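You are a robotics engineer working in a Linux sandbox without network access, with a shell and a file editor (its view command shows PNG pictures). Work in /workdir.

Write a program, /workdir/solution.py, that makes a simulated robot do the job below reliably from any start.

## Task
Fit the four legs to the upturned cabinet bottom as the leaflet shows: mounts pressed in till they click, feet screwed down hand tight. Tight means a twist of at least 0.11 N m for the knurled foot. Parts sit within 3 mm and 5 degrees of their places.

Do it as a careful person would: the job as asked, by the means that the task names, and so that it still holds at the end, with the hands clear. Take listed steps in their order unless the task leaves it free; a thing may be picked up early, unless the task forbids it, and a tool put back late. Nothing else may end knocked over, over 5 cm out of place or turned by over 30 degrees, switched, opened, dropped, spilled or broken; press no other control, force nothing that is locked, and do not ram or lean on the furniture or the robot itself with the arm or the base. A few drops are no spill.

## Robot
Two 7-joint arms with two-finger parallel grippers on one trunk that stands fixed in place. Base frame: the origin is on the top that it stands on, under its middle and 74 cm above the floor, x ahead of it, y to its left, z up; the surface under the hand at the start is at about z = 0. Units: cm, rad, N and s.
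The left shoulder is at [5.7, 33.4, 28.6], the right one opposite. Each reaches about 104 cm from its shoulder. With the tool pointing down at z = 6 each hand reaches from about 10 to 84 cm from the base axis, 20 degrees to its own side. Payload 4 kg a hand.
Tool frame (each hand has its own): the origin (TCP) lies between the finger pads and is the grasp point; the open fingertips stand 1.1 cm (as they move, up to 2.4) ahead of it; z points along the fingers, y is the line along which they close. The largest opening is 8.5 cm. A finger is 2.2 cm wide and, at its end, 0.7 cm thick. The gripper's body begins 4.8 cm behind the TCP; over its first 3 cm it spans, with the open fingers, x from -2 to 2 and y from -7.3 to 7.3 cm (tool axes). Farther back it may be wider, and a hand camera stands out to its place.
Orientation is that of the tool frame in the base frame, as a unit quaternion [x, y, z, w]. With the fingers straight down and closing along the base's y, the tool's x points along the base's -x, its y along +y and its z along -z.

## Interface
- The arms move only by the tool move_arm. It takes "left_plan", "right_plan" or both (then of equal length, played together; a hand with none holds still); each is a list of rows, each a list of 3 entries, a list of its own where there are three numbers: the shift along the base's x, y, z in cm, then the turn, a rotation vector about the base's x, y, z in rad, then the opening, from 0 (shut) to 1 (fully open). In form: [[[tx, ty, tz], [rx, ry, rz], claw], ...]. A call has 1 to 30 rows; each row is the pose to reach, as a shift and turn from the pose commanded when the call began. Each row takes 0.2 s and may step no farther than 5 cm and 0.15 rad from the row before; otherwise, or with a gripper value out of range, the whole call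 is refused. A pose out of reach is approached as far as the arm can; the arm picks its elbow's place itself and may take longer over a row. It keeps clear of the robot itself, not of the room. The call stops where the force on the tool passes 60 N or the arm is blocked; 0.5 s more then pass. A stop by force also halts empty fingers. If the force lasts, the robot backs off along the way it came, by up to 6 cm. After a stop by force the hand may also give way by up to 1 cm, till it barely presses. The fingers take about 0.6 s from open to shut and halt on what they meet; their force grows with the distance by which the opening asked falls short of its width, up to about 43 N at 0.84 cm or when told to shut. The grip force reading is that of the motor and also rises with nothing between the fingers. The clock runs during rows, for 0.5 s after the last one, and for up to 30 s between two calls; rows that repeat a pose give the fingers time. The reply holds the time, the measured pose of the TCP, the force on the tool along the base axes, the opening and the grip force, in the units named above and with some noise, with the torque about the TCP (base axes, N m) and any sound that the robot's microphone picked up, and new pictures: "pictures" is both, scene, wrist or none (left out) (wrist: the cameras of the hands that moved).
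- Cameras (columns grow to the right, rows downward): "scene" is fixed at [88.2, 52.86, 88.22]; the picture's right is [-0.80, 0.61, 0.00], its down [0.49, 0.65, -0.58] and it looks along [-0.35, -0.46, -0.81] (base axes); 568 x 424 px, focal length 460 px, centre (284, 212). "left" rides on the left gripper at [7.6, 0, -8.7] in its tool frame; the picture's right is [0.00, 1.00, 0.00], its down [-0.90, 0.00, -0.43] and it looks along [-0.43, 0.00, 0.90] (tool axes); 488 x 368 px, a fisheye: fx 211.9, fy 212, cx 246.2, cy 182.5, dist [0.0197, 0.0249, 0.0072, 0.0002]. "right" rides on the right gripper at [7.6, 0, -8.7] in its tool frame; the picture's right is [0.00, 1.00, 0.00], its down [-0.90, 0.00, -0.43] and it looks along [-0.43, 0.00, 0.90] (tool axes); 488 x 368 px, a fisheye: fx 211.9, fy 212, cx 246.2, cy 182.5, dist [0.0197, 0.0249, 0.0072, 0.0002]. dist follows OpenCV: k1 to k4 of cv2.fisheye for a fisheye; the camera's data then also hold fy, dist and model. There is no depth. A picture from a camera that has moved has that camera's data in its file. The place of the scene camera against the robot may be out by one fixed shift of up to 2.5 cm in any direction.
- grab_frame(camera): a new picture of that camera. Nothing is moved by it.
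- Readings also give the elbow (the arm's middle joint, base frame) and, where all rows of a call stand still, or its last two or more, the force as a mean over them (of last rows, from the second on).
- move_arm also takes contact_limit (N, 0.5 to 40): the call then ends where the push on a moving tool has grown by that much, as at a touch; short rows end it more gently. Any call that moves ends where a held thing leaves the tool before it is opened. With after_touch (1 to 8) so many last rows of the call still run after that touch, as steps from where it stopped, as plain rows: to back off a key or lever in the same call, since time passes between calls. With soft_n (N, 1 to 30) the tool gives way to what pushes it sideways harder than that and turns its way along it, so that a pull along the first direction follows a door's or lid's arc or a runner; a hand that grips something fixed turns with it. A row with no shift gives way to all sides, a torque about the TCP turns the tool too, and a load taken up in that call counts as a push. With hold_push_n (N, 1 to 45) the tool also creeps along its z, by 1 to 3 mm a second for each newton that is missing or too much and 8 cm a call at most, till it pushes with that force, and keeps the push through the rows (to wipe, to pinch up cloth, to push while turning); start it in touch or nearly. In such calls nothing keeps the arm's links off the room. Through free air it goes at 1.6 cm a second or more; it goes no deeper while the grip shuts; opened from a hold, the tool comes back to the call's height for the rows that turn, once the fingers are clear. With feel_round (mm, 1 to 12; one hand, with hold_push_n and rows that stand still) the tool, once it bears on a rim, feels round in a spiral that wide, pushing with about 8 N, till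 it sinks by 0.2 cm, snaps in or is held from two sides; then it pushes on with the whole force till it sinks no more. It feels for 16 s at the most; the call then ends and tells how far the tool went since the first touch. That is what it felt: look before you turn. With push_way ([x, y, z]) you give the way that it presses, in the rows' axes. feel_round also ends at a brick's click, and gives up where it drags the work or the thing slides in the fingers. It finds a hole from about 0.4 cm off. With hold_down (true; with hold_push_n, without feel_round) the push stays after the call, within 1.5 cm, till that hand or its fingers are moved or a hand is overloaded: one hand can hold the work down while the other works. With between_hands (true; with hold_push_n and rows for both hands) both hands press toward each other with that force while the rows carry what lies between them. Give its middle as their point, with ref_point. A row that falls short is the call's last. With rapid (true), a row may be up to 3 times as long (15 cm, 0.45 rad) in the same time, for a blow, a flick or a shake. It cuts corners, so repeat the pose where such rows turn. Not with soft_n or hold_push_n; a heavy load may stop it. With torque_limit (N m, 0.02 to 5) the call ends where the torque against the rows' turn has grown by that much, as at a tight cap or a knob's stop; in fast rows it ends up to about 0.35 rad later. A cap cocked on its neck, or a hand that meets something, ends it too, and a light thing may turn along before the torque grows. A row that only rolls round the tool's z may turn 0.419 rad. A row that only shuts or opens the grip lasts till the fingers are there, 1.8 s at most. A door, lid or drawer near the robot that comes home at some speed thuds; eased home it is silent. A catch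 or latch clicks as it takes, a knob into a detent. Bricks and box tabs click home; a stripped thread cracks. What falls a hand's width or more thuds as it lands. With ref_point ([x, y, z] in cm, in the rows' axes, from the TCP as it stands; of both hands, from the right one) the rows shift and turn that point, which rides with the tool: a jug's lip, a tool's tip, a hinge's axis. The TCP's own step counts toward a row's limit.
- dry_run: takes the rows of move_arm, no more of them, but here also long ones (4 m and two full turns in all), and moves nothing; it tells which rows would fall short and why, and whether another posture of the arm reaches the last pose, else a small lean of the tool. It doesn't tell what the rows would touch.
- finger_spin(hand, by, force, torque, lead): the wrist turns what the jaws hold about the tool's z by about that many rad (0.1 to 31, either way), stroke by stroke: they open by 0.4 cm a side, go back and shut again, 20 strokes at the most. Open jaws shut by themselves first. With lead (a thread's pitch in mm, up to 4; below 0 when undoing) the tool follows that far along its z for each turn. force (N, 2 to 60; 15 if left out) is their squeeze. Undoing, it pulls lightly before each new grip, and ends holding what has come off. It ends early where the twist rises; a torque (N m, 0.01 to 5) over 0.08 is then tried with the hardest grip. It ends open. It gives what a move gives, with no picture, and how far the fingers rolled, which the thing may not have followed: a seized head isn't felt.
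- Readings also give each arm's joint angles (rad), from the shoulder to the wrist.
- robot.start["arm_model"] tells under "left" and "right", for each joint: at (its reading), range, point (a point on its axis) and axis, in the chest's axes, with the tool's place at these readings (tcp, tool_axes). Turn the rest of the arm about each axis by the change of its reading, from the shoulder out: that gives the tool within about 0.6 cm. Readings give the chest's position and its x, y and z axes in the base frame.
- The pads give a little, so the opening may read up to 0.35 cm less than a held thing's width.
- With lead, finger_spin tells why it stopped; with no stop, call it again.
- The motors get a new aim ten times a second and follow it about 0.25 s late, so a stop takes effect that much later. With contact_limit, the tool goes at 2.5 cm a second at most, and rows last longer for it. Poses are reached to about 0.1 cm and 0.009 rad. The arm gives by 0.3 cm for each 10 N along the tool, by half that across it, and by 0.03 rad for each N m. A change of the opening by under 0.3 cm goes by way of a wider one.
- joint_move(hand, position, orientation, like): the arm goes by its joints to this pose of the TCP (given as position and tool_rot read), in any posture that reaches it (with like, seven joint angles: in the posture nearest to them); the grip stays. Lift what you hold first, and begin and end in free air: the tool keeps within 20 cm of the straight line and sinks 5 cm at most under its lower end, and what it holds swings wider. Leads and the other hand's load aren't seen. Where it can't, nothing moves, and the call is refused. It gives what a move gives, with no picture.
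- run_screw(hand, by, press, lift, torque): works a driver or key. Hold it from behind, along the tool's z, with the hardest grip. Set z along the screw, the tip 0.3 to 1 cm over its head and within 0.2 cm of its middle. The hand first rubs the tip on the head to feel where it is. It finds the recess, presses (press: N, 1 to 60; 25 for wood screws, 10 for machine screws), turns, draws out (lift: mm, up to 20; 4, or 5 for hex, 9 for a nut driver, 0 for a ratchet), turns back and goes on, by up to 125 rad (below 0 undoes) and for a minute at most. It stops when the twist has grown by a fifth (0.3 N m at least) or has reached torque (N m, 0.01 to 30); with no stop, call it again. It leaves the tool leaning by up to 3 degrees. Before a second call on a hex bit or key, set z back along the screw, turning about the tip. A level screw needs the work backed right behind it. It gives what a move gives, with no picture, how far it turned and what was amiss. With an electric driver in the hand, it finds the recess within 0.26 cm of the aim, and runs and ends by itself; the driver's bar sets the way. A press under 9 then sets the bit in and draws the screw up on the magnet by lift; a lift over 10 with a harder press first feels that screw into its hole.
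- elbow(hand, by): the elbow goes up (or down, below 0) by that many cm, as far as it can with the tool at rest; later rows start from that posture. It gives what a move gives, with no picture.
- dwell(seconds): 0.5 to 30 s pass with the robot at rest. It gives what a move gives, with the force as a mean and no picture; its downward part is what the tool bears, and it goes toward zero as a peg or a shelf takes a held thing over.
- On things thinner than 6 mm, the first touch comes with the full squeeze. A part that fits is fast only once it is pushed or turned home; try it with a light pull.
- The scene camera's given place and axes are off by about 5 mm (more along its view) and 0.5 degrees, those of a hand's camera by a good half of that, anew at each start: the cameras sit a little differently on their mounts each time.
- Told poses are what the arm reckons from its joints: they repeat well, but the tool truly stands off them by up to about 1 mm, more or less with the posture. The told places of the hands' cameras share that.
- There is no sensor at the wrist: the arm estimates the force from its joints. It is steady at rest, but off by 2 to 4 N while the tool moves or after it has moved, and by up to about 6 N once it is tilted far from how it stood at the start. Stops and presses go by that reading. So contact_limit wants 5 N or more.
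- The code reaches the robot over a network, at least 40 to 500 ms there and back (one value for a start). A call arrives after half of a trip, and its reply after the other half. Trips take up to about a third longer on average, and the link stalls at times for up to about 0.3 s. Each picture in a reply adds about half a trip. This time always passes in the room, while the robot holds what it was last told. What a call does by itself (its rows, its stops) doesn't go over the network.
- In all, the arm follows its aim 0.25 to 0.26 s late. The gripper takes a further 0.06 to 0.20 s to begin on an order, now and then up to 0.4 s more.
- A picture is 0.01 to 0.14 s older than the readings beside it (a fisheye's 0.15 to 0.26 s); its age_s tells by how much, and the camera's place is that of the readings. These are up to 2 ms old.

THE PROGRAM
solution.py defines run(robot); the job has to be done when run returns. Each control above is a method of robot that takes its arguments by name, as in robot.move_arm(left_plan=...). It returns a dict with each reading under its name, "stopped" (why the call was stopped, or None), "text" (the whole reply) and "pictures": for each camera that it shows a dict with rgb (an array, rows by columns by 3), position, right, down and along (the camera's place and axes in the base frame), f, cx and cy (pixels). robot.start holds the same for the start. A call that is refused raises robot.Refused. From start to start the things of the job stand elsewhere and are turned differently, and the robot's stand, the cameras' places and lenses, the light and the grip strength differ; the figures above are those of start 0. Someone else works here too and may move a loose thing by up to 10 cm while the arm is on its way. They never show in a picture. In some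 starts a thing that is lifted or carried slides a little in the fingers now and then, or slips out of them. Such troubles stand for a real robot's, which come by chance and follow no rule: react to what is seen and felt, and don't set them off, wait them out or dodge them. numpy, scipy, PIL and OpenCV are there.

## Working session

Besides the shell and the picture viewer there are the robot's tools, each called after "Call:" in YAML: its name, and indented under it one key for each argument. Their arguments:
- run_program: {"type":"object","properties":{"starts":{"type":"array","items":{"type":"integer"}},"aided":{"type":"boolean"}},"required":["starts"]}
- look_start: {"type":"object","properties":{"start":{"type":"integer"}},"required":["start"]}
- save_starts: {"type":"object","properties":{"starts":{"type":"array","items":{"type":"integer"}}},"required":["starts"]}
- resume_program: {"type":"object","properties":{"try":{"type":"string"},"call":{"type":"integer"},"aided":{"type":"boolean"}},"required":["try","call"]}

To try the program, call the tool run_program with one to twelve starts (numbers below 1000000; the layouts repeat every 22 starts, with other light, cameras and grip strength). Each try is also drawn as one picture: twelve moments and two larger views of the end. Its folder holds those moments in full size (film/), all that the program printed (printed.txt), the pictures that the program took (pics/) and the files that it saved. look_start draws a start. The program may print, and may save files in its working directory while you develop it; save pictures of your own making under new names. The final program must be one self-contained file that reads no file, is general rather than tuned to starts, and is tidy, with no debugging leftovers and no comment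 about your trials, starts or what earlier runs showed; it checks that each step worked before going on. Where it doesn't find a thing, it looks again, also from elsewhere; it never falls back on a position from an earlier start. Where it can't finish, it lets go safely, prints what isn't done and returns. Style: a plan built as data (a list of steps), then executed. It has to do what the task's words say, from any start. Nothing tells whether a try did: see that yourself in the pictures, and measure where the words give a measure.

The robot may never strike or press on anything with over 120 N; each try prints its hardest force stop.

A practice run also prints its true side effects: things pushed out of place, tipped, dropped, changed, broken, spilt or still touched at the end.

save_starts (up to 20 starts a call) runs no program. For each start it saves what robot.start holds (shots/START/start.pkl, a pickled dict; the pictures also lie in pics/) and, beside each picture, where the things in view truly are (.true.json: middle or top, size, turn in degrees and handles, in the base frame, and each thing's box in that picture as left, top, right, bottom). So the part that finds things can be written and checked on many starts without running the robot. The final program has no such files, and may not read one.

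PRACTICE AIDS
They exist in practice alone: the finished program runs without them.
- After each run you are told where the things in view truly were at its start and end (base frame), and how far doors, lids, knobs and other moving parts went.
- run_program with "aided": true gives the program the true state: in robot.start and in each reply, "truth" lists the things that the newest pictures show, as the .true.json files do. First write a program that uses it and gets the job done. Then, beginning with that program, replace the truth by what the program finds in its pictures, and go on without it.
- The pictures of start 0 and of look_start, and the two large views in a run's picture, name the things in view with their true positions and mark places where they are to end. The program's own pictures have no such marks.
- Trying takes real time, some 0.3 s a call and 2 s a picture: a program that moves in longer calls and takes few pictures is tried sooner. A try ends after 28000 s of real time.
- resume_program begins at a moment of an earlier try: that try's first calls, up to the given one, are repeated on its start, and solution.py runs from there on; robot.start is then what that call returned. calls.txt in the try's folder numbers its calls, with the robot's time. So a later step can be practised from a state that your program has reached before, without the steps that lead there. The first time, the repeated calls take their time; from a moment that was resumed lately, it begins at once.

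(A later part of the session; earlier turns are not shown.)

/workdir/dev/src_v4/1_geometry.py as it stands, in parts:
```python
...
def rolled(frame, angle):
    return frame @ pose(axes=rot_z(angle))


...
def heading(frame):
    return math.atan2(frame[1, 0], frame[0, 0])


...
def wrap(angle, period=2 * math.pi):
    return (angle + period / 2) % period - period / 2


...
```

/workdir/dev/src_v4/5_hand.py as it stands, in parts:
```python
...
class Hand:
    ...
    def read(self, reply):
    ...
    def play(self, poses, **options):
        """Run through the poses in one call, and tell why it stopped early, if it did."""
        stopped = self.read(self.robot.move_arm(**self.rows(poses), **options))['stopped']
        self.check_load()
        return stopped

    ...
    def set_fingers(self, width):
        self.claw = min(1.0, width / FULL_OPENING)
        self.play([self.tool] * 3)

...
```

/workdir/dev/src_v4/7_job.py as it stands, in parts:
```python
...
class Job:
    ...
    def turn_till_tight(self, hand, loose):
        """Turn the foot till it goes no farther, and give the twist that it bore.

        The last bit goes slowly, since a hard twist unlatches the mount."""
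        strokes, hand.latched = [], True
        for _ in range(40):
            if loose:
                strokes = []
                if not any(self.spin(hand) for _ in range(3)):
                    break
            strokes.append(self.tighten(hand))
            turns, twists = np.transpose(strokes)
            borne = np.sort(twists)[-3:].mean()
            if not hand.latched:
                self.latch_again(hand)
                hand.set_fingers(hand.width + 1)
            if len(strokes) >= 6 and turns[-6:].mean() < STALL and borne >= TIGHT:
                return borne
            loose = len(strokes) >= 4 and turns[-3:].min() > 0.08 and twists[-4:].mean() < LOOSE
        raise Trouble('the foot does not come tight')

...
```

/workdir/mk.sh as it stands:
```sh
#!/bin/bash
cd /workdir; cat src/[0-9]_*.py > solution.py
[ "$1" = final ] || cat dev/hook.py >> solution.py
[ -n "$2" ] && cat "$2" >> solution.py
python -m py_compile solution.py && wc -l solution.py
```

```bash
cd /workdir && for d in runs/01[2-9]_* runs/02*; do [ -f $d/log.txt ] || continue; if grep -q "slipped out" $d/log.txt; then echo "== $d"; grep -B4 "slipped out" $d/log.txt | grep -E "picked|move_arm|slipped" | sed 's/ \+/ /g' | cut -c1-170; n=$(grep -n "slipped out" $d/log.txt | head -1 | cut -d: -f1); k=$(grep "slipped out" $d/log.txt | head -1 | awk '{print $5}'); tail -n +$n $d/log.txt | awk '/STOCK/{c++} c==1' | grep -E " st $k" | sed 's/ \+/ /g' | cut -c1-70 | head -5; fi; done
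```

```text
== runs/020_start11
 283.0 #174 move_arm {} [64.53, 25.71, 18.54] F [0.6, -1.2, 0.8] Mz -0.01 op 0.0 ['stopped in row 7 (left hand): the held thing left the tool; the commanded pose is now t
 283.0 #174 TROUBLE the leg slipped out of the left hand q 0.82 v35
 497.9 #297 move_arm {'contact_limit': 10} [59.75, 46.16, 8.5] F [-0.2, -1.1, 0.8] Mz 0.04 op 4.92 []
 502.0 #299 move_arm {'contact_limit': 20} [59.78, 46.21, 12.56] F [-0.9, -0.7, 0.0] Mz 0.08 op 3.29 []
 502.0 #299 picked lean 1 turn 3.2 op 3.29 load [-0. -0. 3.35] pitch 0 q [0.147, 0.817, 0.723, 1.4, -0.56, 1.124, 0.597]
 505.4 #301 move_arm {} [52.2, 13.52, 18.56] F [-1.4, -4.7, -0.3] Mz 0.03 op 0.0 ['heard: thud', 'stopped in row 13 (left hand): the held thing left the tool; the command
 505.4 #301 TROUBLE the leg slipped out of the left hand q 0.79 v65
 979.7 #500 move_arm {'contact_limit': 10} [34.25, 30.38, 4.42] F [0.2, 0.3, 1.6] Mz -0.06 op 6.91 []
 984.0 #502 move_arm {'contact_limit': 20} [34.23, 30.42, 8.26] F [-0.3, -0.2, 0.4] Mz 0.07 op 0.0 ['stopped in row 10 (left hand): the held thing left the tool; the comm
 984.0 #502 TROUBLE the foot slipped out of the left hand q 0.88 v112
 359.1 #229 st leg [58.66 40.28 5.11] yaw 38.1 tilt 0.2 | err [ 0.06 -
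 359.1 #229 st leg [59.86 46.19 5.09] yaw 108.2 tilt 0.2 | err [ 0.06 
 359.1 #229 st leg [45.84 31.37 5.1 ] yaw 166.1 tilt 0.3 | err [ 0.04 
 359.1 #229 st leg [69.84 33.21 5.1 ] yaw 95.9 tilt 0.1 | err [ 0.04 -
== runs/020_start112
 201.8 #127 move_arm {'contact_limit': 10} [48.77, -35.79, 5.44] F [0.7, -0.4, 2.3] Mz 0.24 op 5.59 []
 205.6 #129 move_arm {'contact_limit': 20} [48.79, -35.8, 9.55] F [0.3, 0.0, -1.5] Mz 0.15 op 4.03 []
 205.6 #129 picked lean 0 turn -2.8 op 4.03 load [0. 0. 2.37] pitch 0 q [-0.271, 0.581, -0.297, 1.866, 0.253, 0.726, 0.182]
 208.2 #131 move_arm {} [49.3, -15.37, 15.36] F [-0.2, 0.9, 0.9] Mz 0.11 op 0.0 ['stopped in row 10 (right hand): the held thing left the tool; the commanded pose is now 
 208.2 #131 TROUBLE the mount slipped out of the right hand q 0.92 v31
 413.3 #256 move_arm {'contact_limit': 10} [68.55, 34.7, 8.45] F [1.8, 0.8, -1.5] Mz 0.1 op 4.88 []
 417.2 #258 move_arm {'contact_limit': 20} [68.54, 34.74, 12.48] F [2.2, 1.3, -1.6] Mz 0.03 op 3.29 []
 417.2 #258 picked lean 0 turn 2.9 op 3.29 load [-0. -0. 3.35] pitch 0 q [-0.028, 0.901, 0.007, 1.038, -0.007, 1.194, 0.258]
 419.5 #260 move_arm {} [61.94, 21.77, 18.49] F [1.0, -3.3, -1.1] Mz -0.06 op 0.0 ['heard: thud', 'stopped in row 9 (left hand): the held thing left the tool; the command
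 419.5 #260 TROUBLE the leg slipped out of the left hand q 0.88 v59
 280.3 #186 st mount [ 66.17 -36.75 2.97] yaw 126.3 tilt 0.4 | err [-0
 280.3 #186 st mount [ 48.93 -31.68 4.2 ] yaw -72.3 tilt 0.4 | err [ 0
== runs/024_start22
 288.1 #148 move_arm {'contact_limit': 10} [69.89, -33.49, 5.2] F [0.3, -0.6, 0.5] Mz 0.03 op 5.61 []
 292.6 #150 move_arm {'contact_limit': 20} [69.9, -33.5, 9.23] F [-0.5, -0.2, 0.1] Mz 0.02 op 4.03 []
 292.6 #150 picked lean 0 turn -3.2 op 4.03 load [-0. -0. 2.37] pitch 0 q [0.038, 0.979, 0.117, 0.981, -0.105, 1.192, -0.014]
 296.3 #152 move_arm {} [55.88, -7.94, 15.3] F [-1.7, 1.0, 0.1] Mz 0.02 op 0.0 ['heard: thud', 'stopped in row 12 (right hand): the held thing left the tool; the commande
 296.3 #152 TROUBLE the mount slipped out of the right hand q 0.85 v34
 386.7 #207 st mount [ 63.63 -21.8 3.06] yaw -93.5 tilt 0.2 | err [ 0.
== runs/024_start225
 519.7 #255 move_arm {'contact_limit': 10} [30.95, -33.12, 4.37] F [2.7, 3.7, 2.4] Mz -0.06 op 6.93 []
 524.5 #257 move_arm {'contact_limit': 20} [31.03, -33.16, 8.31] F [1.3, 2.7, -0.9] Mz -0.11 op 5.37 []
 524.5 #257 picked lean 6 turn -3.5 op 5.37 load [0.18 0. 2.35] pitch 8 q [-0.098, 0.37, -0.047, 2.354, -0.044, 0.511, -0.253]
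 529.3 #259 move_arm {} [51.81, -20.06, 17.33] F [0.4, 2.6, -0.2] Mz 0.01 op 0.0 ['heard: thud', 'stopped in row 17 (right hand): the held thing left the tool; the comman
 529.3 #259 TROUBLE the foot slipped out of the right hand q 0.88 v53
 623.2 #312 st foot [ 31.79 -46.08 1.92] yaw 131.0 tilt 2.6 | err [ 0.
 623.2 #312 st foot [41.68 24. 3.05] yaw -67.0 tilt 6.4 | err [0.08 0.
 623.2 #312 st foot [55.84 22.01 2.95] yaw 20.5 tilt 2.2 | err [0.04 0
 681.3 #326 st foot [ 31.8 -46.11 1.98] yaw 136.9 tilt 2.8 | err [ 0.1
 681.3 #326 st foot [ 31.77 -46.07 4.58] yaw 6.6 tilt 178.9 | err [0.0
== runs/024_start232
1718.2 #693 move_arm {'contact_limit': 10} [35.04, 22.18, 4.42] F [1.5, 1.2, 0.2] Mz 0.2 op 6.96 []
1722.6 #695 move_arm {'contact_limit': 20} [35.0, 22.2, 8.45] F [-0.5, 2.1, -1.0] Mz 0.13 op 5.33 []
1722.6 #695 picked lean 1 turn 2.6 op 5.33 load [-0. -0. 2.36] pitch 0 q [0.265, 0.4, -0.12, 2.276, 0.122, 0.452, 0.068]
1726.9 #697 move_arm {} [50.96, -0.47, 18.47] F [-1.2, -0.7, -2.2] Mz 0.09 op 0.0 ['stopped in row 17 (left hand): the held thing left the tool; the commanded pose is now
1726.9 #697 TROUBLE the foot slipped out of the left hand q 0.94 v103
1812.1 #752 st foot [51.28 18.89 3.6 ] yaw 6.3 tilt 163.1 | err [0.08 
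1897.9 #779 st foot [52.35 1. 4.6 ] yaw -3.5 tilt 58.6 | err [ 0.05 0.
== runs/024_start237
 382.4 #230 move_arm {'contact_limit': 10} [64.02, 21.51, 8.48] F [-0.9, -0.2, 1.7] Mz 0.12 op 4.93 []
 386.4 #232 move_arm {'contact_limit': 20} [64.05, 21.56, 12.47] F [0.2, -0.3, -0.5] Mz -0.07 op 3.28 []
 386.4 #232 picked lean 8 turn 2.9 op 3.28 load [-0.28 0. 3.33] pitch 8 q [0.321, 0.737, 0.229, 1.405, -0.204, 0.88, 0.175]
 388.4 #234 move_arm {} [58.33, 14.86, 18.64] F [0.3, -0.2, -1.3] Mz -0.03 op 0.0 ['heard: thud, thud', 'stopped in row 7 (left hand): the held thing left the tool; the c
 388.4 #234 TROUBLE the leg slipped out of the left hand q 0.84 v55
 459.9 #289 st leg [45.22 40.61 5.15] yaw 34.5 tilt 0.2 | err [-0.08 -
 459.9 #289 st leg [48.42 27.72 5.13] yaw -7.3 tilt 0.3 | err [-0.08 -
 459.9 #289 st leg [29.37 25.96 4.23] yaw 88.6 tilt 0.1 | err [-0.13 -
== runs/024_start239
1232.1 #506 move_arm {'contact_limit': 20} [33.49, 29.93, 7.55] F [-0.6, -0.5, -1.7] Mz 0.12 op 5.32 []
1232.1 #506 picked lean 6 turn -0.2 op 5.32 load [-1.06 -0. 1.81] pitch 55 q [-0.122, 0.408, -0.422, 2.414, 0.724, 0.396, 2.405]
1236.4 #508 move_arm {} [52.86, 23.15, 14.75] F [1.6, 0.4, -1.6] Mz 0.12 op 0.0 ['stopped in row 18 (left hand): the held thing left the tool; the commanded pose is now t
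1236.4 #508 TROUBLE the foot slipped out of the left hand q 0.77 v72
```

View /workdir/runs/024_start237/film.png

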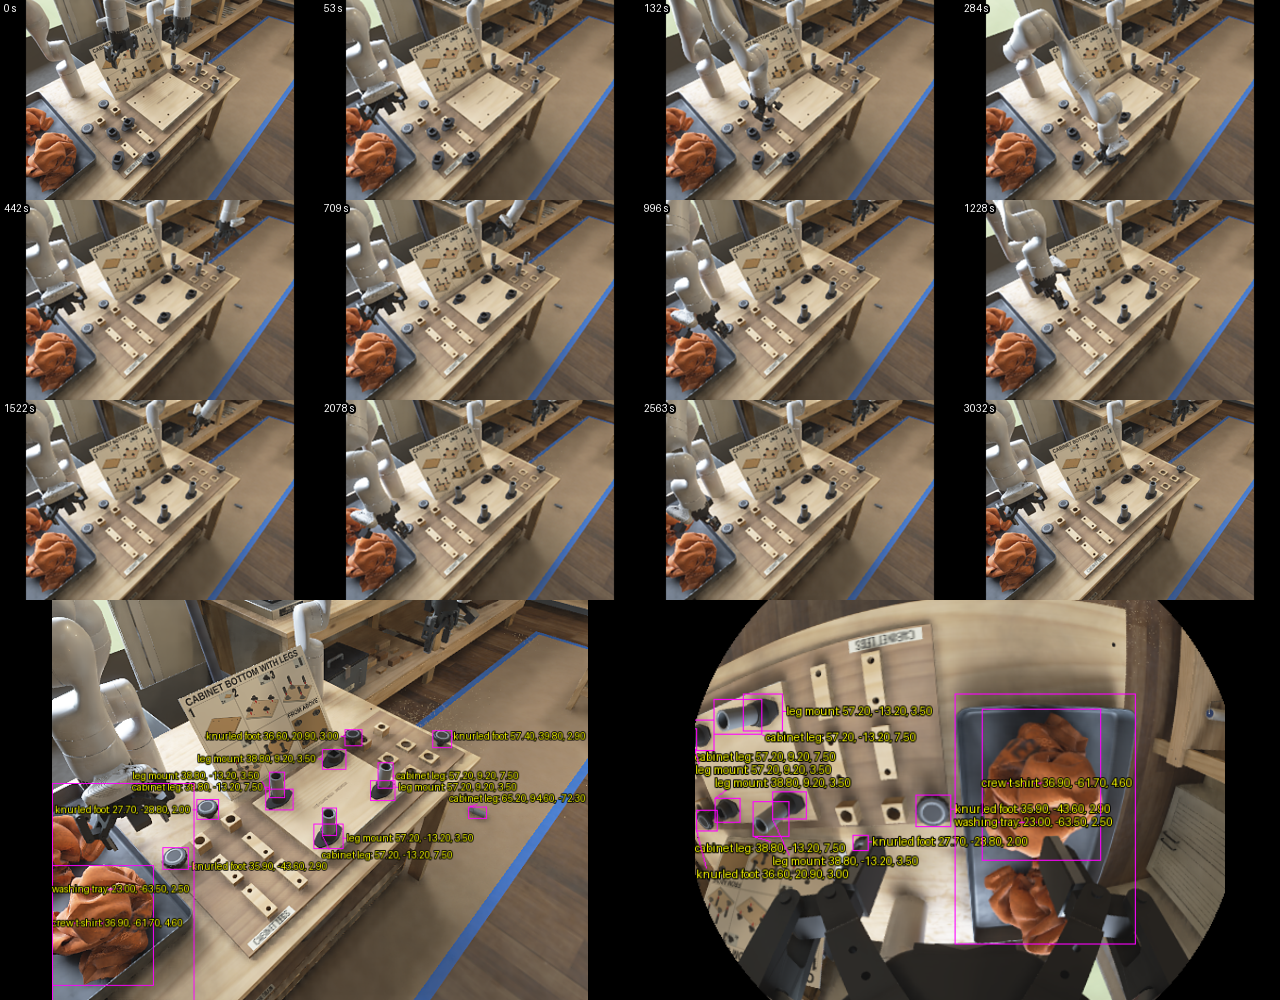

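```bash
cd /workdir && cat dev/x2.py; grep -n -B8 "fingers missed" runs/024_start237/log.txt | cut -c1-200; grep -h STOCK runs/024_*/log.txt | sed 's/.*panel//' | cut -c1-260 | head -40; cat dev/t13.py
```

```text
def run(robot):
    job = Job(robot); hand = job.hands[0]
    def tr():
        hand.play([hand.tool], pictures='wrist')
        T = hand.reply['truth']; p = hand.tool[:2, 3]
        a = [min([t for t in T if t['name'] == n], key=lambda t: np.linalg.norm(np.array(t['centre'][:2]) - p)) for n in ('knurled foot', 'cabinet leg', 'leg mount')]
        return [(t['yaw'], t['centre'], t['tilt']) for t in a]
    hand.claw = hand.width / 8.5
    t0 = job.tighten
    def t(h):
        r = t0(h); print(np.round(r, 3), h.latched); return r
    job.tighten = t
    print('open', tr())
    print(job.turn_till_tight(hand, False), tr())
    hand.set_fingers(0)
    for k in range(12):
        hand.play([rolled(hand.tool, 0.003 * row) for row in range(1, 6)])
        if not hand.latched: break
    print('popped', hand.twist, tr())
    hand.set_fingers(hand.width + 1)
    print('released', tr())
    job.latch_again(hand)
    print('latched', hand.latched, hand.reply['right_wrist_force'], tr())
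    hand.set_fingers(hand.width + 1)
    print(job.turn_till_tight(hand, False), tr())
11-  94.5 #80     st mount [ 46.7  -27.98   3.04] yaw 104.8 tilt 0.4 | err [-0.1   0.02 -0.06] yaw -0.2 tilt 0.4 q 0.90
12-  94.5 #80     st mount [ 45.78 -36.47   2.96] yaw -179.8 tilt 0.3 | err [-0.12  0.03 -0.14] yaw 0.2 tilt 0.3 q 0.91
13-  94.5 #80     st foot [36.53 20.8   3.  ] yaw 14.9 tilt 6.6 | err [-0.07 -0.1   0.  ] yaw -0.0 tilt 1.6 q 0.89
14-  94.5 #80     st foot [ 27.65 -28.79   2.06] yaw 4.9 tilt 3.4 | err [-0.05  0.01  0.06] yaw -0.0 tilt 3.4 q 0.83
15-  94.5 #80     st mount [ 67.17 -32.49   1.79] yaw -102.3 tilt 0.3 | err [-0.13  0.01 -0.21] yaw 0.7 tilt 0.3 q 0.78
16-  94.5 #80     st leg [29.34 25.96  4.2 ] yaw 82.9 tilt 0.1 | err [-0.16 -0.04 -0.1 ] yaw -1.1 tilt 0.1 q 0.73
17- 132.4 #84 PICK right 0 direct mount [ 46.7  -27.98   3.04] yaw 104.8 tilt 0.4 | err [-0.1   0.02 -0.06] yaw -0.2 tilt 0.4
18- 137.2 #87      move_arm {'contact_limit': 10} [46.69, -28.01, 5.47] F [0.3, 0.1, 0.6] Mz -0.07 op 5.6 []
19: 138.8 #88 TROUBLE the fingers missed the mount q 0.90 v25
 [53.03  3.08  2.67] leaflet [20.43  4.38] spots [[31.0, -43.0], [49.0, -43.0], [16.0, -43.0], [54.0, -43.0], [46.0, -43.0], [38.0, -44.0], [34.0, -44.0], [19.0, -43.0], [27.0, -44.0], [42.0, -44.0], [16.0, -40.0], [13.0, -43.0], [15.0, 49.0], [13.0, -41.0], [
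 [53.03  3.08  2.67] leaflet [20.43  4.38] spots [[30.0, -43.0], [52.0, -43.0], [16.0, -43.0], [48.0, -43.0], [16.0, -40.0], [55.0, -43.0], [34.0, -44.0], [19.0, -43.0], [42.0, -44.0], [35.0, -27.0], [26.0, -44.0], [38.0, -44.0], [45.0, -44.0], [23.0, -17.0], 
 [53.03  3.08  2.67] leaflet [20.43  4.38] spots [[30.0, -43.0], [52.0, -43.0], [16.0, -43.0], [48.0, -43.0], [16.0, -40.0], [19.0, -43.0], [55.0, -43.0], [45.0, -44.0], [27.0, -44.0], [41.0, -44.0], [37.0, -44.0], [35.0, -27.0], [34.0, -44.0], [23.0, -17.0], 
 [52.99 -6.89  2.73] leaflet [23.69 -4.39] spots [[31.0, -53.0], [50.0, -53.0], [46.0, -53.0], [54.0, -53.0], [16.0, -53.0], [40.0, -53.0], [43.0, -53.0], [14.0, -53.0], [35.0, -54.0], [27.0, -54.0], [18.0, -50.0], [20.0, -54.0], [15.0, 39.0], [15.0, -51.0], [
 [52.99 -6.89  2.73] leaflet [23.69 -4.39] spots [[31.0, -53.0], [49.0, -53.0], [53.0, -53.0], [16.0, -53.0], [45.0, -53.0], [39.0, -53.0], [26.0, -26.0], [35.0, -54.0], [55.0, -53.0], [14.0, -53.0], [42.0, -53.0], [27.0, -54.0], [17.0, -50.0], [33.0, -45.0], 
 [52.99 -6.89  2.73] leaflet [23.69 -4.39] spots [[31.0, -53.0], [48.0, -53.0], [52.0, -53.0], [16.0, -53.0], [39.0, -53.0], [54.0, -53.0], [44.0, -53.0], [35.0, -54.0], [26.0, -26.0], [14.0, -53.0], [27.0, -54.0], [42.0, -53.0], [17.0, -50.0], [20.0, -54.0], 
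 [52.99 -6.89  2.73] leaflet [23.69 -4.39] spots [[31.0, -53.0], [48.0, -53.0], [52.0, -53.0], [16.0, -53.0], [38.0, -53.0], [44.0, -53.0], [26.0, -26.0], [34.0, -54.0], [55.0, -53.0], [41.0, -53.0], [14.0, -53.0], [27.0, -54.0], [20.0, -53.0], [17.0, -50.0], 
 [52.99 -6.89  2.73] leaflet [23.69 -4.39] spots [[31.0, -53.0], [48.0, -53.0], [52.0, -53.0], [16.0, -53.0], [44.0, -53.0], [39.0, -53.0], [26.0, -26.0], [35.0, -54.0], [19.0, -53.0], [55.0, -53.0], [27.0, -54.0], [17.0, -50.0], [42.0, -53.0], [33.0, -45.0], 
 [52.99 -6.89  2.73] leaflet [23.69 -4.39] spots [[31.0, -53.0], [50.0, -53.0], [46.0, -53.0], [16.0, -53.0], [54.0, -53.0], [38.0, -53.0], [42.0, -53.0], [26.0, -26.0], [34.0, -54.0], [19.0, -53.0], [27.0, -54.0], [17.0, -50.0], [32.0, -45.0], [15.0, 39.0], [
 [52.99 -6.89  2.73] leaflet [23.69 -4.39] spots [[31.0, -53.0], [48.0, -53.0], [52.0, -53.0], [16.0, -53.0], [44.0, -53.0], [39.0, -53.0], [26.0, -26.0], [35.0, -54.0], [19.0, -53.0], [55.0, -53.0], [27.0, -54.0], [17.0, -50.0], [33.0, -45.0], [42.0, -53.0], 
 [52.99 -6.89  2.73] leaflet [23.69 -4.39] spots [[31.0, -53.0], [51.0, -53.0], [47.0, -53.0], [16.0, -53.0], [54.0, -53.0], [39.0, -53.0], [35.0, -54.0], [43.0, -53.0], [27.0, -54.0], [14.0, -53.0], [20.0, -53.0], [33.0, -45.0], [17.0, -50.0], [27.0, -26.0], 
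 [52.99 -6.89  2.73] leaflet [23.69 -4.69] spots [[31.0, -53.0], [48.0, -53.0], [52.0, -53.0], [16.0, -53.0], [39.0, -53.0], [44.0, -53.0], [35.0, -54.0], [19.0, -53.0], [55.0, -53.0], [27.0, -54.0], [17.0, -50.0], [42.0, -53.0], [33.0, -45.0], [13.0, -53.0], 
 [52.99 -6.89  2.73] leaflet [23.69 -4.39] spots [[31.0, -53.0], [48.0, -53.0], [52.0, -53.0], [16.0, -53.0], [44.0, -53.0], [38.0, -53.0], [26.0, -26.0], [34.0, -54.0], [55.0, -53.0], [27.0, -54.0], [19.0, -53.0], [41.0, -53.0], [17.0, -50.0], [33.0, -45.0], 
 [52.92  2.95  2.7 ] leaflet [26.32  3.95] spots [[30.0, -44.0], [49.0, -43.0], [53.0, -43.0], [16.0, -43.0], [46.0, -43.0], [38.0, -44.0], [27.0, -44.0], [14.0, -43.0], [34.0, -44.0], [42.0, -44.0], [20.0, -44.0], [15.0, 49.0], [51.0, -43.0], [24.0, -44.0], [
 [53.05  3.12  2.73] leaflet [23.75  3.22] spots [[31.0, -43.0], [50.0, -43.0], [53.0, -43.0], [16.0, -43.0], [46.0, -43.0], [38.0, -43.0], [42.0, -43.0], [34.0, -44.0], [19.0, -43.0], [27.0, -44.0], [17.0, -40.0], [29.0, 24.0], [14.0, -42.0], [25.0, 24.0], [2
 [53.03 -1.9   2.62] leaflet [20.73 -6.6 ] spots [[31.0, -49.0], [53.0, -48.0], [45.0, -48.0], [16.0, -48.0], [39.0, -49.0], [55.0, -48.0], [42.0, -48.0], [18.0, -46.0], [35.0, -49.0], [28.0, -49.0], [19.0, -49.0], [15.0, 45.0], [14.0, -48.0], [15.0, -46.0], [
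 [53.09  3.17  2.62] leaflet [20.79 -2.73] spots [[31.0, -43.0], [50.0, -43.0], [54.0, -43.0], [46.0, -43.0], [17.0, -43.0], [39.0, -43.0], [27.0, -44.0], [43.0, -43.0], [35.0, -44.0], [14.0, -43.0], [15.0, 49.0], [20.0, -44.0], [24.0, -44.0], [52.0, -43.0], [
 [53.06 -6.91  2.77] leaflet [21.96 -6.21] spots [[31.0, -53.0], [48.0, -53.0], [17.0, -53.0], [53.0, -53.0], [45.0, -53.0], [39.0, -54.0], [18.0, -50.0], [27.0, -54.0], [14.0, -53.0], [35.0, -54.0], [51.0, -53.0], [20.0, -53.0], [42.0, -54.0], [27.0, -27.0], 
 [53.06 -6.91  2.77] leaflet [21.96 -5.91] spots [[31.0, -53.0], [49.0, -53.0], [17.0, -53.0], [53.0, -53.0], [45.0, -53.0], [23.0, -27.0], [39.0, -54.0], [35.0, 22.0], [27.0, -54.0], [18.0, -50.0], [35.0, -54.0], [20.0, -54.0], [26.0, -27.0], [14.0, -53.0], [
 [53.06 -6.91  2.77] leaflet [21.96 -6.21] spots [[31.0, -53.0], [48.0, -53.0], [52.0, -53.0], [17.0, -53.0], [45.0, -53.0], [39.0, -54.0], [19.0, -50.0], [14.0, -53.0], [27.0, -54.0], [55.0, -53.0], [21.0, -53.0], [35.0, -54.0], [42.0, -54.0], [25.0, -27.0], 
 [52.95 -1.99  2.65] leaflet [21.25 -4.29] spots [[31.0, -49.0], [50.0, -48.0], [54.0, -48.0], [46.0, -48.0], [16.0, -48.0], [39.0, -49.0], [19.0, -48.0], [27.0, -49.0], [35.0, -49.0], [43.0, -48.0], [17.0, -46.0], [15.0, 44.0], [14.0, -48.0], [30.0, -4.0], [7
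 [52.95 -1.99  2.65] leaflet [21.25 -4.29] spots [[30.0, -49.0], [51.0, -48.0], [47.0, -48.0], [16.0, -48.0], [54.0, -48.0], [40.0, -49.0], [43.0, -48.0], [19.0, -48.0], [32.0, -37.0], [27.0, -49.0], [35.0, -49.0], [17.0, -46.0], [15.0, 44.0], [13.0, -48.0], [
 [52.95 -1.99  2.65] leaflet [21.25 -4.29] spots [[30.0, -49.0], [51.0, -48.0], [47.0, -48.0], [16.0, -48.0], [54.0, -48.0], [40.0, -49.0], [43.0, -49.0], [27.0, -49.0], [19.0, -48.0], [35.0, -49.0], [17.0, -45.0], [13.0, -48.0], [62.0, 6.0], [63.0, -10.0], [3
 [52.95 -1.99  2.65] leaflet [21.25 -4.29] spots [[30.0, -49.0], [50.0, -48.0], [54.0, -48.0], [16.0, -48.0], [46.0, -48.0], [40.0, -49.0], [14.0, -48.0], [27.0, -49.0], [35.0, -49.0], [43.0, -49.0], [20.0, -49.0], [62.0, 6.0], [15.0, 44.0], [63.0, -10.0], [37
 [48.06 -2.05  2.7 ] leaflet [20.26 -2.25] spots [[26.0, -49.0], [46.0, -48.0], [11.0, -48.0], [42.0, -48.0], [49.0, -48.0], [34.0, -49.0], [14.0, -48.0], [38.0, -49.0], [12.0, -45.0], [30.0, -49.0], [22.0, -49.0], [8.0, -48.0], [9.0, -46.0], [10.0, 44.0], [32
 [47.9  -2.1   2.71] leaflet [19.8 -0.2] spots [[26.0, -49.0], [43.0, -48.0], [47.0, -48.0], [11.0, -48.0], [40.0, -49.0], [34.0, -49.0], [22.0, -49.0], [50.0, -48.0], [14.0, -48.0], [30.0, -49.0], [8.0, -48.0], [37.0, -49.0], [18.0, -49.0], [45.0, -48.0], [32
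 [47.9  -2.1   2.71] leaflet [19.8 -0.2] spots [[26.0, -49.0], [43.0, -48.0], [47.0, -48.0], [11.0, -48.0], [40.0, -49.0], [34.0, -49.0], [22.0, -49.0], [14.0, -48.0], [29.0, -49.0], [50.0, -48.0], [37.0, -49.0], [8.0, -48.0], [18.0, -49.0], [45.0, -48.0], [65
 [47.9  -2.1   2.71] leaflet [19.8 -0.5] spots [[25.0, -49.0], [43.0, -48.0], [47.0, -48.0], [11.0, -48.0], [40.0, -49.0], [33.0, -49.0], [22.0, -49.0], [9.0, -48.0], [50.0, -48.0], [29.0, -49.0], [37.0, -49.0], [15.0, -49.0], [12.0, -46.0], [19.0, -49.0], [45
 [47.9  -2.1   2.71] leaflet [19.8 -0.5] spots [[25.0, -49.0], [43.0, -48.0], [47.0, -48.0], [11.0, -48.0], [39.0, -49.0], [34.0, -49.0], [29.0, -49.0], [22.0, -49.0], [50.0, -48.0], [9.0, -48.0], [15.0, -49.0], [13.0, -46.0], [37.0, -48.0], [19.0, -49.0], [45
 [47.9  -2.1   2.71] leaflet [19.8 -0.2] spots [[25.0, -49.0], [44.0, -48.0], [48.0, -48.0], [11.0, -48.0], [40.0, -48.0], [34.0, -49.0], [22.0, -49.0], [29.0, -49.0], [14.0, -48.0], [12.0, -46.0], [8.0, -48.0], [50.0, -48.0], [18.0, -49.0], [46.0, -48.0], [32
 [47.9  -2.1   2.71] leaflet [19.8 -0.2] spots [[25.0, -49.0], [43.0, -48.0], [47.0, -48.0], [11.0, -48.0], [39.0, -49.0], [34.0, -49.0], [22.0, -49.0], [29.0, -49.0], [50.0, -48.0], [14.0, -48.0], [12.0, -46.0], [8.0, -48.0], [37.0, -48.0], [18.0, -49.0], [45
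 [47.9  -2.1   2.71] leaflet [19.8 -0.5] spots [[26.0, -49.0], [43.0, -48.0], [47.0, -48.0], [11.0, -48.0], [39.0, -49.0], [34.0, -49.0], [50.0, -48.0], [22.0, -49.0], [30.0, -49.0], [9.0, -48.0], [15.0, -48.0], [12.0, -46.0], [37.0, -48.0], [18.0, -49.0], [45
 [47.9  -2.1   2.71] leaflet [19.8 -0.2] spots [[26.0, -49.0], [43.0, -48.0], [47.0, -48.0], [11.0, -48.0], [39.0, -49.0], [34.0, -49.0], [29.0, -49.0], [22.0, -49.0], [50.0, -48.0], [9.0, -48.0], [15.0, -48.0], [12.0, -46.0], [37.0, -48.0], [18.0, -49.0], [45
 [47.9  -2.1   2.71] leaflet [19.8 -0.2] spots [[25.0, -49.0], [43.0, -48.0], [47.0, -48.0], [11.0, -48.0], [39.0, -49.0], [34.0, -49.0], [22.0, -49.0], [9.0, -48.0], [50.0, -48.0], [30.0, -49.0], [15.0, -49.0], [12.0, -46.0], [37.0, -48.0], [19.0, -49.0], [45
 [52.97  3.04  2.67] leaflet [20.67 -2.26] spots [[31.0, -44.0], [49.0, -43.0], [53.0, -43.0], [16.0, -43.0], [40.0, -44.0], [35.0, -44.0], [45.0, -44.0], [27.0, -44.0], [19.0, -43.0], [17.0, -40.0], [42.0, -44.0], [55.0, -43.0], [37.0, -44.0], [14.0, -42.0], 
 [52.97  3.04  2.67] leaflet [20.97 -2.26] spots [[31.0, -44.0], [49.0, -43.0], [16.0, -43.0], [53.0, -43.0], [46.0, -43.0], [50.0, 22.0], [38.0, -44.0], [17.0, -40.0], [27.0, -44.0], [19.0, -44.0], [42.0, -44.0], [34.0, -44.0], [62.0, 11.0], [13.0, -42.0], [2
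 [52.97  3.04  2.67] leaflet [20.97 -2.26] spots [[31.0, -44.0], [49.0, -43.0], [16.0, -43.0], [53.0, -43.0], [50.0, 22.0], [17.0, -40.0], [39.0, -44.0], [19.0, -43.0], [27.0, -44.0], [45.0, -44.0], [35.0, -44.0], [13.0, -42.0], [62.0, 11.0], [42.0, -44.0], [2
 [52.97  3.04  2.67] leaflet [20.97 -2.26] spots [[31.0, -44.0], [51.0, -43.0], [47.0, -43.0], [16.0, -43.0], [50.0, 22.0], [54.0, -43.0], [39.0, -44.0], [17.0, -40.0], [27.0, -44.0], [19.0, -43.0], [35.0, -44.0], [43.0, -44.0], [62.0, 11.0], [14.0, -42.0], [2
 [52.97  3.04  2.67] leaflet [20.97 -2.26] spots [[31.0, -44.0], [51.0, -43.0], [16.0, -43.0], [47.0, -43.0], [54.0, -43.0], [50.0, 22.0], [39.0, -44.0], [17.0, -40.0], [19.0, -44.0], [35.0, -44.0], [27.0, -44.0], [43.0, -44.0], [62.0, 11.0], [24.0, 20.0], [13
 [52.97  3.04  2.67] leaflet [20.97 -2.26] spots [[31.0, -44.0], [49.0, -43.0], [16.0, -43.0], [53.0, -43.0], [46.0, -43.0], [50.0, 22.0], [39.0, -44.0], [17.0, -40.0], [19.0, -43.0], [27.0, -44.0], [35.0, -44.0], [42.0, -44.0], [62.0, 11.0], [24.0, 20.0], [13
import pickle, numpy as np, glob, sys, re
for d in sorted(sum([glob.glob('runs/%s_*'%a) for a in sys.argv[1:]],[])):
    try: V=pickle.load(open(d+'/views.pkl','rb'))
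    except Exception: continue
    log=open(d+'/log.txt').read().split('\n')
    for i,l in enumerate(log):
        if 'SCREW_DOWN' in l:
            tw=[];rolled=0;views=[];c0=int(l.split()[1][1:])
            c1=None
            for m in log[i+1:]:
                if 'TWIST' in m: tw.append(float(m.split()[3]))
                r=re.search(r'rolled: ([\d.]+)',m)
                if r: rolled+=float(r.group(1))
                if 'INPLACE' in m:
                    views.append(int(m.split()[1][1:]))
                    if len(views)==2: break
                if 'TROUBLE' in m: break
            if len(views)<2: continue
            out=[]
            for c in views:
                v=[v for v in V if v['call']<=c][-1]
                T=v['truth']; p=v['tool'][:2,3]
                f=min([t for t in T if t['name']=='knurled foot'],key=lambda t:np.linalg.norm(np.array(t['centre'][:2])-p))
                g=min([t for t in T if t['name']=='cabinet leg'],key=lambda t:np.linalg.norm(np.array(t['centre'][:2])-p))
                out.append((f['yaw'],g['yaw'],f['centre'][2]))
            (f0,g0,z0),(f1,g1,z1)=out
            w=lambda a:(a+180)%360-180
            print(d[5:],'foot turned %6.1f leg %5.1f rel %6.1f  z %.2f %.2f rolled %.2f (%.0f)'%(w(f0-f1),w(g0-g1),w(f0-f1-(g0-g1)),z0,z1,rolled,w(np.degrees(rolled))),tw)
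```

```bash
cd /workdir && sed -n '/1236.4 #508/,/1598.3/p' runs/024_start239/log.txt | grep -vE "dry|move_arm" | cut -c1-230 | head -50; grep -E "^ *(8[7-9]|90)\b" runs/024_start237/calls.txt | cut -c1-200
```

```text
1236.4 #508 TROUBLE the foot slipped out of the left hand q 0.77 v72
1236.4 #508 RECOVER
1240.6 #510 SURVEY
1252.8 #515 panel q 0.60 [53.2  3.   2.7] 1.5
1316.8 #565 leaflet q 0.40
1316.8 #565 STOCK views (74, 89) panel [52.97  3.04  2.67] leaflet [20.97 -2.26] spots [[31.0, -44.0], [49.0, -43.0], [16.0, -43.0], [53.0, -43.0], [46.0, -43.0], [50.0, 22.0], [38.0, -44.0], [17.0, -40.0], [27.0, -44.0], [19.0, -
1366.5 #579 closer views (90, 93) panel [52.97  3.04  2.67] leaflet [20.97 -2.26] spots [[31.0, -44.0], [26.0, -44.0], [38.0, -44.0], [23.0, -44.0], [35.0, -44.0], [24.0, -44.0], [33.0, -44.0], [29.0, -44.0]]
1396.2 #592 closer views (94, 97) panel [52.97  3.04  2.67] leaflet [20.97 -2.26] spots [[45.0, -44.0], [50.0, -44.0], [42.0, -44.0], [53.0, -44.0], [47.0, -44.0], [43.0, -44.0], [55.0, -44.0]]
1424.3 #602 closer views (98, 100) panel [52.97  3.04  2.67] leaflet [20.97 -2.26] spots [[12.0, -44.0], [23.0, -44.0], [15.0, -44.0], [20.0, -44.0], [18.0, -44.0]]
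1451.2 #615 closer views (101, 104) panel [52.97  3.04  2.67] leaflet [20.97 -2.26] spots [[50.0, -44.0], [46.0, -44.0], [54.0, -44.0], [48.0, -44.0]]
1477.3 #628 closer views (105, 108) panel [52.97  3.04  2.67] leaflet [20.97 -2.26] spots [[43.0, -44.0], [50.0, -44.0], [39.0, -44.0], [47.0, -44.0], [53.0, -44.0], [37.0, -44.0], [41.0, -44.0], [52.0, -44.0]]
1507.7 #642 closer views (109, 112) panel [52.97  3.04  2.67] leaflet [20.97 -2.26] spots [[50.0, 22.0], [48.0, 22.0], [44.0, 17.0]]
1531.6 #653 closer views (113, 115) panel [52.97  3.04  2.67] leaflet [20.97 -2.26] spots 0
1554.5 #667 closer views (116, 119) panel [52.97  3.04  2.67] leaflet [20.97 -2.26] spots 0
1575.8 #680 closer views (120, 123) panel [52.97  3.04  2.67] leaflet [20.97 -2.26] spots 0
1598.3 #694 closer views (124, 127) panel [52.97  3.04  2.67] leaflet [20.97 -2.26] spots [[16.0, -44.0], [29.0, -44.0], [26.0, -44.0], [20.0, -44.0], [14.0, -44.0], [23.0, -44.0]]
87 137.2 s move_arm
88 138.8 s move_arm
89 140.3 s move_arm
90 143.1 s move_arm
```

```bash
cd /workdir && cat > dev/x3.py <<'E'


def run(robot):
    print({k: v for k, v in robot.start.items() if k.startswith('right') or k in ('text', 'stopped')})
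    job = Job(robot); hand = job.hands[0]
    for k in range(3):
        hand.set_fingers(0); print(hand.width, hand.reply['right_gripper_force'], hand.reply['clock'])
    hand.play([hand.tool], pictures='wrist')
    print([t for t in hand.reply['truth'] if t['name'] == 'leg mount'])
E
./mk.sh final dev/x3.py
```

```text
1490 solution.py
```

Call:
resume_program:
  try: "runs/024_start237"
  call: 88
  aided: true

```text
start 237: the program ran to its end; ended at 143 s after 4 calls; force stops 0; side effects: none; picture: runs/025_start237/film.png
truly, at the start (base frame, cm): cabinet leg middle [29.5, 26.0, 4.3], turned -96.0 degrees; cabinet leg middle [64.3, 21.6, 5.2], turned -176.0 degrees; cabinet leg middle [48.5, 27.8, 5.2], turned 83.0 degrees; cabinet leg middle [45.3, 40.7, 5.2], turned -54.0 degrees; leg mount middle [46.8, -28.0, 3.1], turned 105.0 degrees; leg mount middle [67.3, -32.5, 2.0], turned 77.0 degrees; leg mount middle [58.1, -43.1, 2.9], turned -56.0 degrees; leg mount middle [45.9, -36.5, 3.1], turned 180.0 degrees; knurled foot middle [27.7, -28.8, 2.0], turned -71.0 degrees; knurled foot middle [35.9, -43.6, 2.9], turned -163.0 degrees; knurled foot middle [36.6, 20.9, 3.0], turned 86.0 degrees; knurled foot middle [57.4, 39.8, 2.9], turned 150.0 degrees; cabinet bottom panel middle [48.0, -2.0, 1.8], turned 90.0 degrees; leg job board middle [48.5, -2.0, 1.9], turned 90.0 degrees; leg leaflet middle [18.8, -0.1, 13.3], turned 88.0 degrees
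truly, at the end (base frame, cm): cabinet leg middle [29.5, 26.0, 4.3], turned -96.0 degrees; cabinet leg middle [64.3, 21.6, 5.2], turned -176.0 degrees; cabinet leg middle [48.5, 27.8, 5.2], turned 83.0 degrees; cabinet leg middle [45.3, 40.7, 5.2], turned -54.0 degrees; leg mount middle [52.4, -27.8, 3.1], turned 109.0 degrees; leg mount middle [67.3, -32.5, 2.0], turned 77.0 degrees; leg mount middle [58.1, -43.1, 2.9], turned -56.0 degrees; leg mount middle [45.9, -36.5, 3.1], turned 180.0 degrees; knurled foot middle [27.7, -28.8, 2.0], turned -71.0 degrees; knurled foot middle [35.9, -43.6, 2.9], turned -163.0 degrees; knurled foot middle [36.6, 20.9, 3.0], turned 86.0 degrees; knurled foot middle [57.4, 39.8, 2.9], turned 150.0 degrees; leg job board middle [48.5, -2.0, 1.9], turned 90.0 degrees; cabinet bottom panel middle [48.0, -2.0, 1.8], turned 90.0 degrees; crew t-shirt middle [36.9, -61.7, 4.6], its own corners (two of the hem, then the upper outer ends) [[23.6, -62.1, 0.6], [37.7, -60.2, 0.5], [27.4, -71.9, 0.8], [28.9, -56.2, 0.5]], the middle of its top edge [50.2, -64.9, 1.3], 14% lying open; leg leaflet middle [18.8, -0.1, 13.3], turned 88.0 degrees
{'stopped': None, 'text': "clock: 138.8\nleft_position: [46.02, 44.93, 28.95]\nleft_tool_rot: [1.0, -0.012, -0.001, 0.0]\nleft_wrist_force: [1.0, -0.9, 1.3]\nleft_mean force: [0.92, -0.88, 1.07]\nleft_moment: [0.06, 0.11, -0.12]\nleft_opening: 8.53\nleft_gripper_force: 0.1\nleft_joint angles: [0.031, 0.29, 0.433, 1.593, -0.124, 1.286, 0.443]\nleft_elbow: [18.3, 33.18, 68.8]\nright_position: [46.67, -28.03, 5.45]\nright_tool_rot: [0.991, 0.13, 0.0, -0.003]\nright_wrist_force: [0.5, -0.3, 0.1]\nright_mean force: [0.62, -0.31, 0.06]\nright_moment: [0.07, -0.08, -0.06]\nright_opening: 0.0\nright_gripper_force: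 30.6\nright_joint angles: [-0.028, 0.627, -0.202, 1.962, 0.208, 0.572, -0.051]\nright_elbow: [30.6, -34.18, 62.69]\nright joints allow a turn about the tool's z of: [4.189, -4.014]\nchest position: [-0.0, -0.0, 28.58]\nchest axes: [[1.0, 0.0, 0.0], [0.0, 1.0, 0.0], [0.0, 0.0, 1.0]]", 'right_position': [46.67, -28.03, 5.45], 'right_tool_rot': [0.991, 0.13, 0.0, -0.003], 'right_wrist_force': [0.5, -0.3, 0.1], 'right_mean force': [0.62, -0.31, 0.06], 'right_moment': [0.07, -0.08, -0.06], 'right_opening': 0.0, 'right_gripper_force': 30.6, 'right_joint angles': [-0.028, 0.627, -0.202, 1.962, 0.208, 0.572, -0.051], 'right_elbow': [30.6, -34.18, 62.69], "right joints allow a turn about the tool's z of": [4.189, -4.014]}
0.0 30.7 139.9
0.0 30.5 141.1
0.0 30.5 142.3
[{'name': 'leg mount', 'centre': [52.4, -27.8, 3.1], 'size': [8.6, 5.0, 3.9], 'yaw': 109.0, 'tilt': 0, 'foot_top_z': [1.1, 5.0]}, {'name': 'leg mount', 'centre': [67.3, -32.5, 2.0], 'size': [8.6, 5.0, 3.9], 'yaw': 77.0, 'tilt': 0, 'foot_top_z': [0.0, 3.9]}, {'name': 'leg mount', 'centre': [58.1, -43.1, 2.9], 'size': [8.6, 5.0, 3.9], 'yaw': -56.0, 'tilt': 0, 'foot_top_z': [0.9, 4.8]}, {'name': 'leg mount', 'centre': [45.9, -36.5, 3.1], 'size': [8.6, 5.0, 3.9], 'yaw': 180.0, 'tilt': 0, 'foot_top_z': [1.1, 5.0]}]
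```

```bash
cd /workdir && cat > dev/x2.py <<'E'


def run(robot):
    job = Job(robot); hand = job.hands[0]
    def tr():
        hand.play([hand.tool], pictures='wrist')
        T = hand.reply['truth']; p = hand.tool[:2, 3]
        a = [min([t for t in T if t['name'] == n], key=lambda t: np.linalg.norm(np.array(t['centre'][:2]) - p)) for n in ('knurled foot', 'cabinet leg', 'leg mount')]
        return [t['yaw'] for t in a], a[2]['centre'][2]
    hand.claw = hand.width / 8.5
    print('open', tr())
    for k in range(30):
        hand.set_fingers(0)
        before = heading(hand.tool)
        s = hand.play([rolled(hand.tool, 0.003 * row) for row in range(1, 16)], torque_limit=0.25)
        hand.play([hand.tool] * 3)
        turn, loaded = wrap(before - heading(hand.tool)), hand.twist
        hand.set_fingers(hand.width + 1)
        print(k, bool(s), '%.3f %.2f' % (turn, loaded - hand.twist), hand.latched, tr(), hand.reply['clock'])
E
./mk.sh final dev/x2.py
```

```text
1500 solution.py
```

Call:
resume_program:
  try: "runs/020_start6"
  call: 283
  aided: true

```text
start 6: the program ran to its end; ended at 820 s after 151 calls; force stops 0; side effects: none; picture: runs/026_start6/film.png
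truly, at the start (base frame, cm): cabinet leg middle [69.4, 39.5, 5.2], turned -18.0 degrees; cabinet leg middle [69.0, 28.5, 5.2], turned 70.0 degrees; cabinet leg middle [39.5, 44.7, 5.2], turned -132.0 degrees; cabinet leg middle [52.9, 42.8, 5.2], turned 76.0 degrees; leg mount middle [71.5, -21.0, 2.4], turned 69.0 degrees; leg mount middle [68.0, -36.5, 2.8], turned 57.0 degrees; leg mount middle [56.4, -22.3, 3.1], turned 85.0 degrees; leg mount middle [50.9, -31.5, 3.1], turned 180.0 degrees; knurled foot middle [32.2, -26.1, 2.0], turned -99.0 degrees; knurled foot middle [37.5, -37.8, 2.9], turned 177.0 degrees; knurled foot middle [48.4, 30.8, 3.0], turned -161.0 degrees; knurled foot middle [34.9, 28.8, 1.9], turned -176.0 degrees; cabinet bottom panel middle [53.0, 3.0, 1.8], turned 90.0 degrees; leg job board middle [53.5, 3.0, 1.9], turned 90.0 degrees; leg leaflet middle [20.8, 1.3, 13.3], turned 85.0 degrees
truly, at the end (base frame, cm): cabinet leg middle [62.2, 14.2, 7.5], turned -90.0 degrees; cabinet leg middle [62.2, -8.2, 7.5], turned 87.0 degrees; cabinet leg middle [43.8, 14.2, 7.5], turned -180.0 degrees; cabinet leg middle [43.8, -8.2, 7.5], turned 0.0 degrees; leg mount middle [62.2, 14.2, 3.5], turned 90.0 degrees; leg mount middle [43.8, 14.2, 3.5], turned 90.0 degrees; leg mount middle [62.2, -8.2, 3.5], turned 89.0 degrees; leg mount middle [43.8, -8.2, 3.5], turned 90.0 degrees; knurled foot middle [62.2, -8.2, 11.1], turned -72.0 degrees; knurled foot middle [37.5, -37.8, 2.9], turned 177.0 degrees; knurled foot middle [48.4, 30.8, 3.0], turned -161.0 degrees; knurled foot middle [34.9, 28.8, 1.9], turned -176.0 degrees; cabinet bottom panel middle [53.0, 3.0, 1.8], turned 90.0 degrees; leg job board middle [53.5, 3.0, 1.9], turned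 90.0 degrees; leg leaflet middle [20.8, 1.3, 13.3], turned 85.0 degrees
open ([-59.0, 90.0, 90.0], 3.5)
0 False 0.043 -0.02 None ([-61.0, 88.0, 90.0], 3.5) 561.7
1 False 0.040 0.17 None ([-63.0, 87.0, 90.0], 3.5) 570.2
2 True 0.016 0.15 None ([-63.0, 87.0, 90.0], 3.5) 578.0
3 False 0.037 0.16 None ([-64.0, 87.0, 90.0], 3.5) 586.8
4 True 0.028 0.03 None ([-65.0, 87.0, 90.0], 3.5) 596.3
5 True 0.033 0.19 None ([-66.0, 87.0, 90.0], 3.5) 606.9
6 True 0.014 0.22 None ([-66.0, 87.0, 90.0], 3.5) 614.9
7 False 0.038 0.21 None ([-67.0, 87.0, 90.0], 3.5) 624.2
8 False 0.037 0.20 None ([-69.0, 87.0, 90.0], 3.5) 634.1
9 False 0.037 0.11 None ([-70.0, 87.0, 90.0], 3.5) 643.3
10 False 0.043 0.11 None ([-71.0, 87.0, 90.0], 3.5) 652.1
11 True 0.025 0.34 None ([-71.0, 87.0, 90.0], 3.5) 661.1
12 True 0.020 0.26 None ([-71.0, 87.0, 90.0], 3.5) 669.4
13 True 0.013 0.10 None ([-71.0, 87.0, 90.0], 3.5) 677.5
14 True 0.021 0.17 None ([-71.0, 87.0, 90.0], 3.5) 686.9
15 True 0.016 0.17 None ([-71.0, 87.0, 90.0], 3.5) 695.5
16 True 0.014 0.09 None ([-71.0, 87.0, 90.0], 3.5) 703.0
17 False 0.031 0.40 False ([-72.0, 87.0, 89.0], 3.5) 711.9
18 True 0.014 0.15 False ([-72.0, 87.0, 89.0], 3.5) 719.0
19 True 0.013 0.15 False ([-72.0, 87.0, 89.0], 3.5) 726.2
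20 True 0.022 0.29 False ([-72.0, 87.0, 89.0], 3.5) 735.1
21 True 0.013 0.00 False ([-72.0, 87.0, 89.0], 3.5) 742.9
22 True 0.027 0.13 False ([-72.0, 87.0, 89.0], 3.5) 753.0
23 True 0.017 0.10 False ([-72.0, 87.0, 89.0], 3.5) 761.1
24 True 0.028 0.29 False ([-72.0, 87.0, 89.0], 3.5) 771.4
25 True 0.024 0.14 False ([-72.0, 87.0, 89.0], 3.5) 781.7
26 True 0.021 0.13 False ([-72.0, 87.0, 89.0], 3.5) 790.9
27 True 0.016 0.27 False ([-72.0, 87.0, 89.0], 3.5) 799.7
28 True 0.021 0.20 False ([-72.0, 87.0, 89.0], 3.5) 809.1
29 False 0.030 0.29 False ([-72.0, 87.0, 89.0], 3.5) 820.1
```

```bash
cd /workdir && python - <<'E'
s = open('dev/x2.py').read()
s = s.replace("""        s = hand.play([rolled(hand.tool, 0.003 * row) for row in range(1, 16)], torque_limit=0.25)
        hand.play([hand.tool] * 3)
""", """        s = hand.play([rolled(hand.tool, 0.033 * min(1, row / 6)) for row in range(1, 10)])
""").replace('range(30)', 'range(40)')
open('dev/x2.py', 'w').write(s)
E
./mk.sh final dev/x2.py
```

```text
1499 solution.py
```

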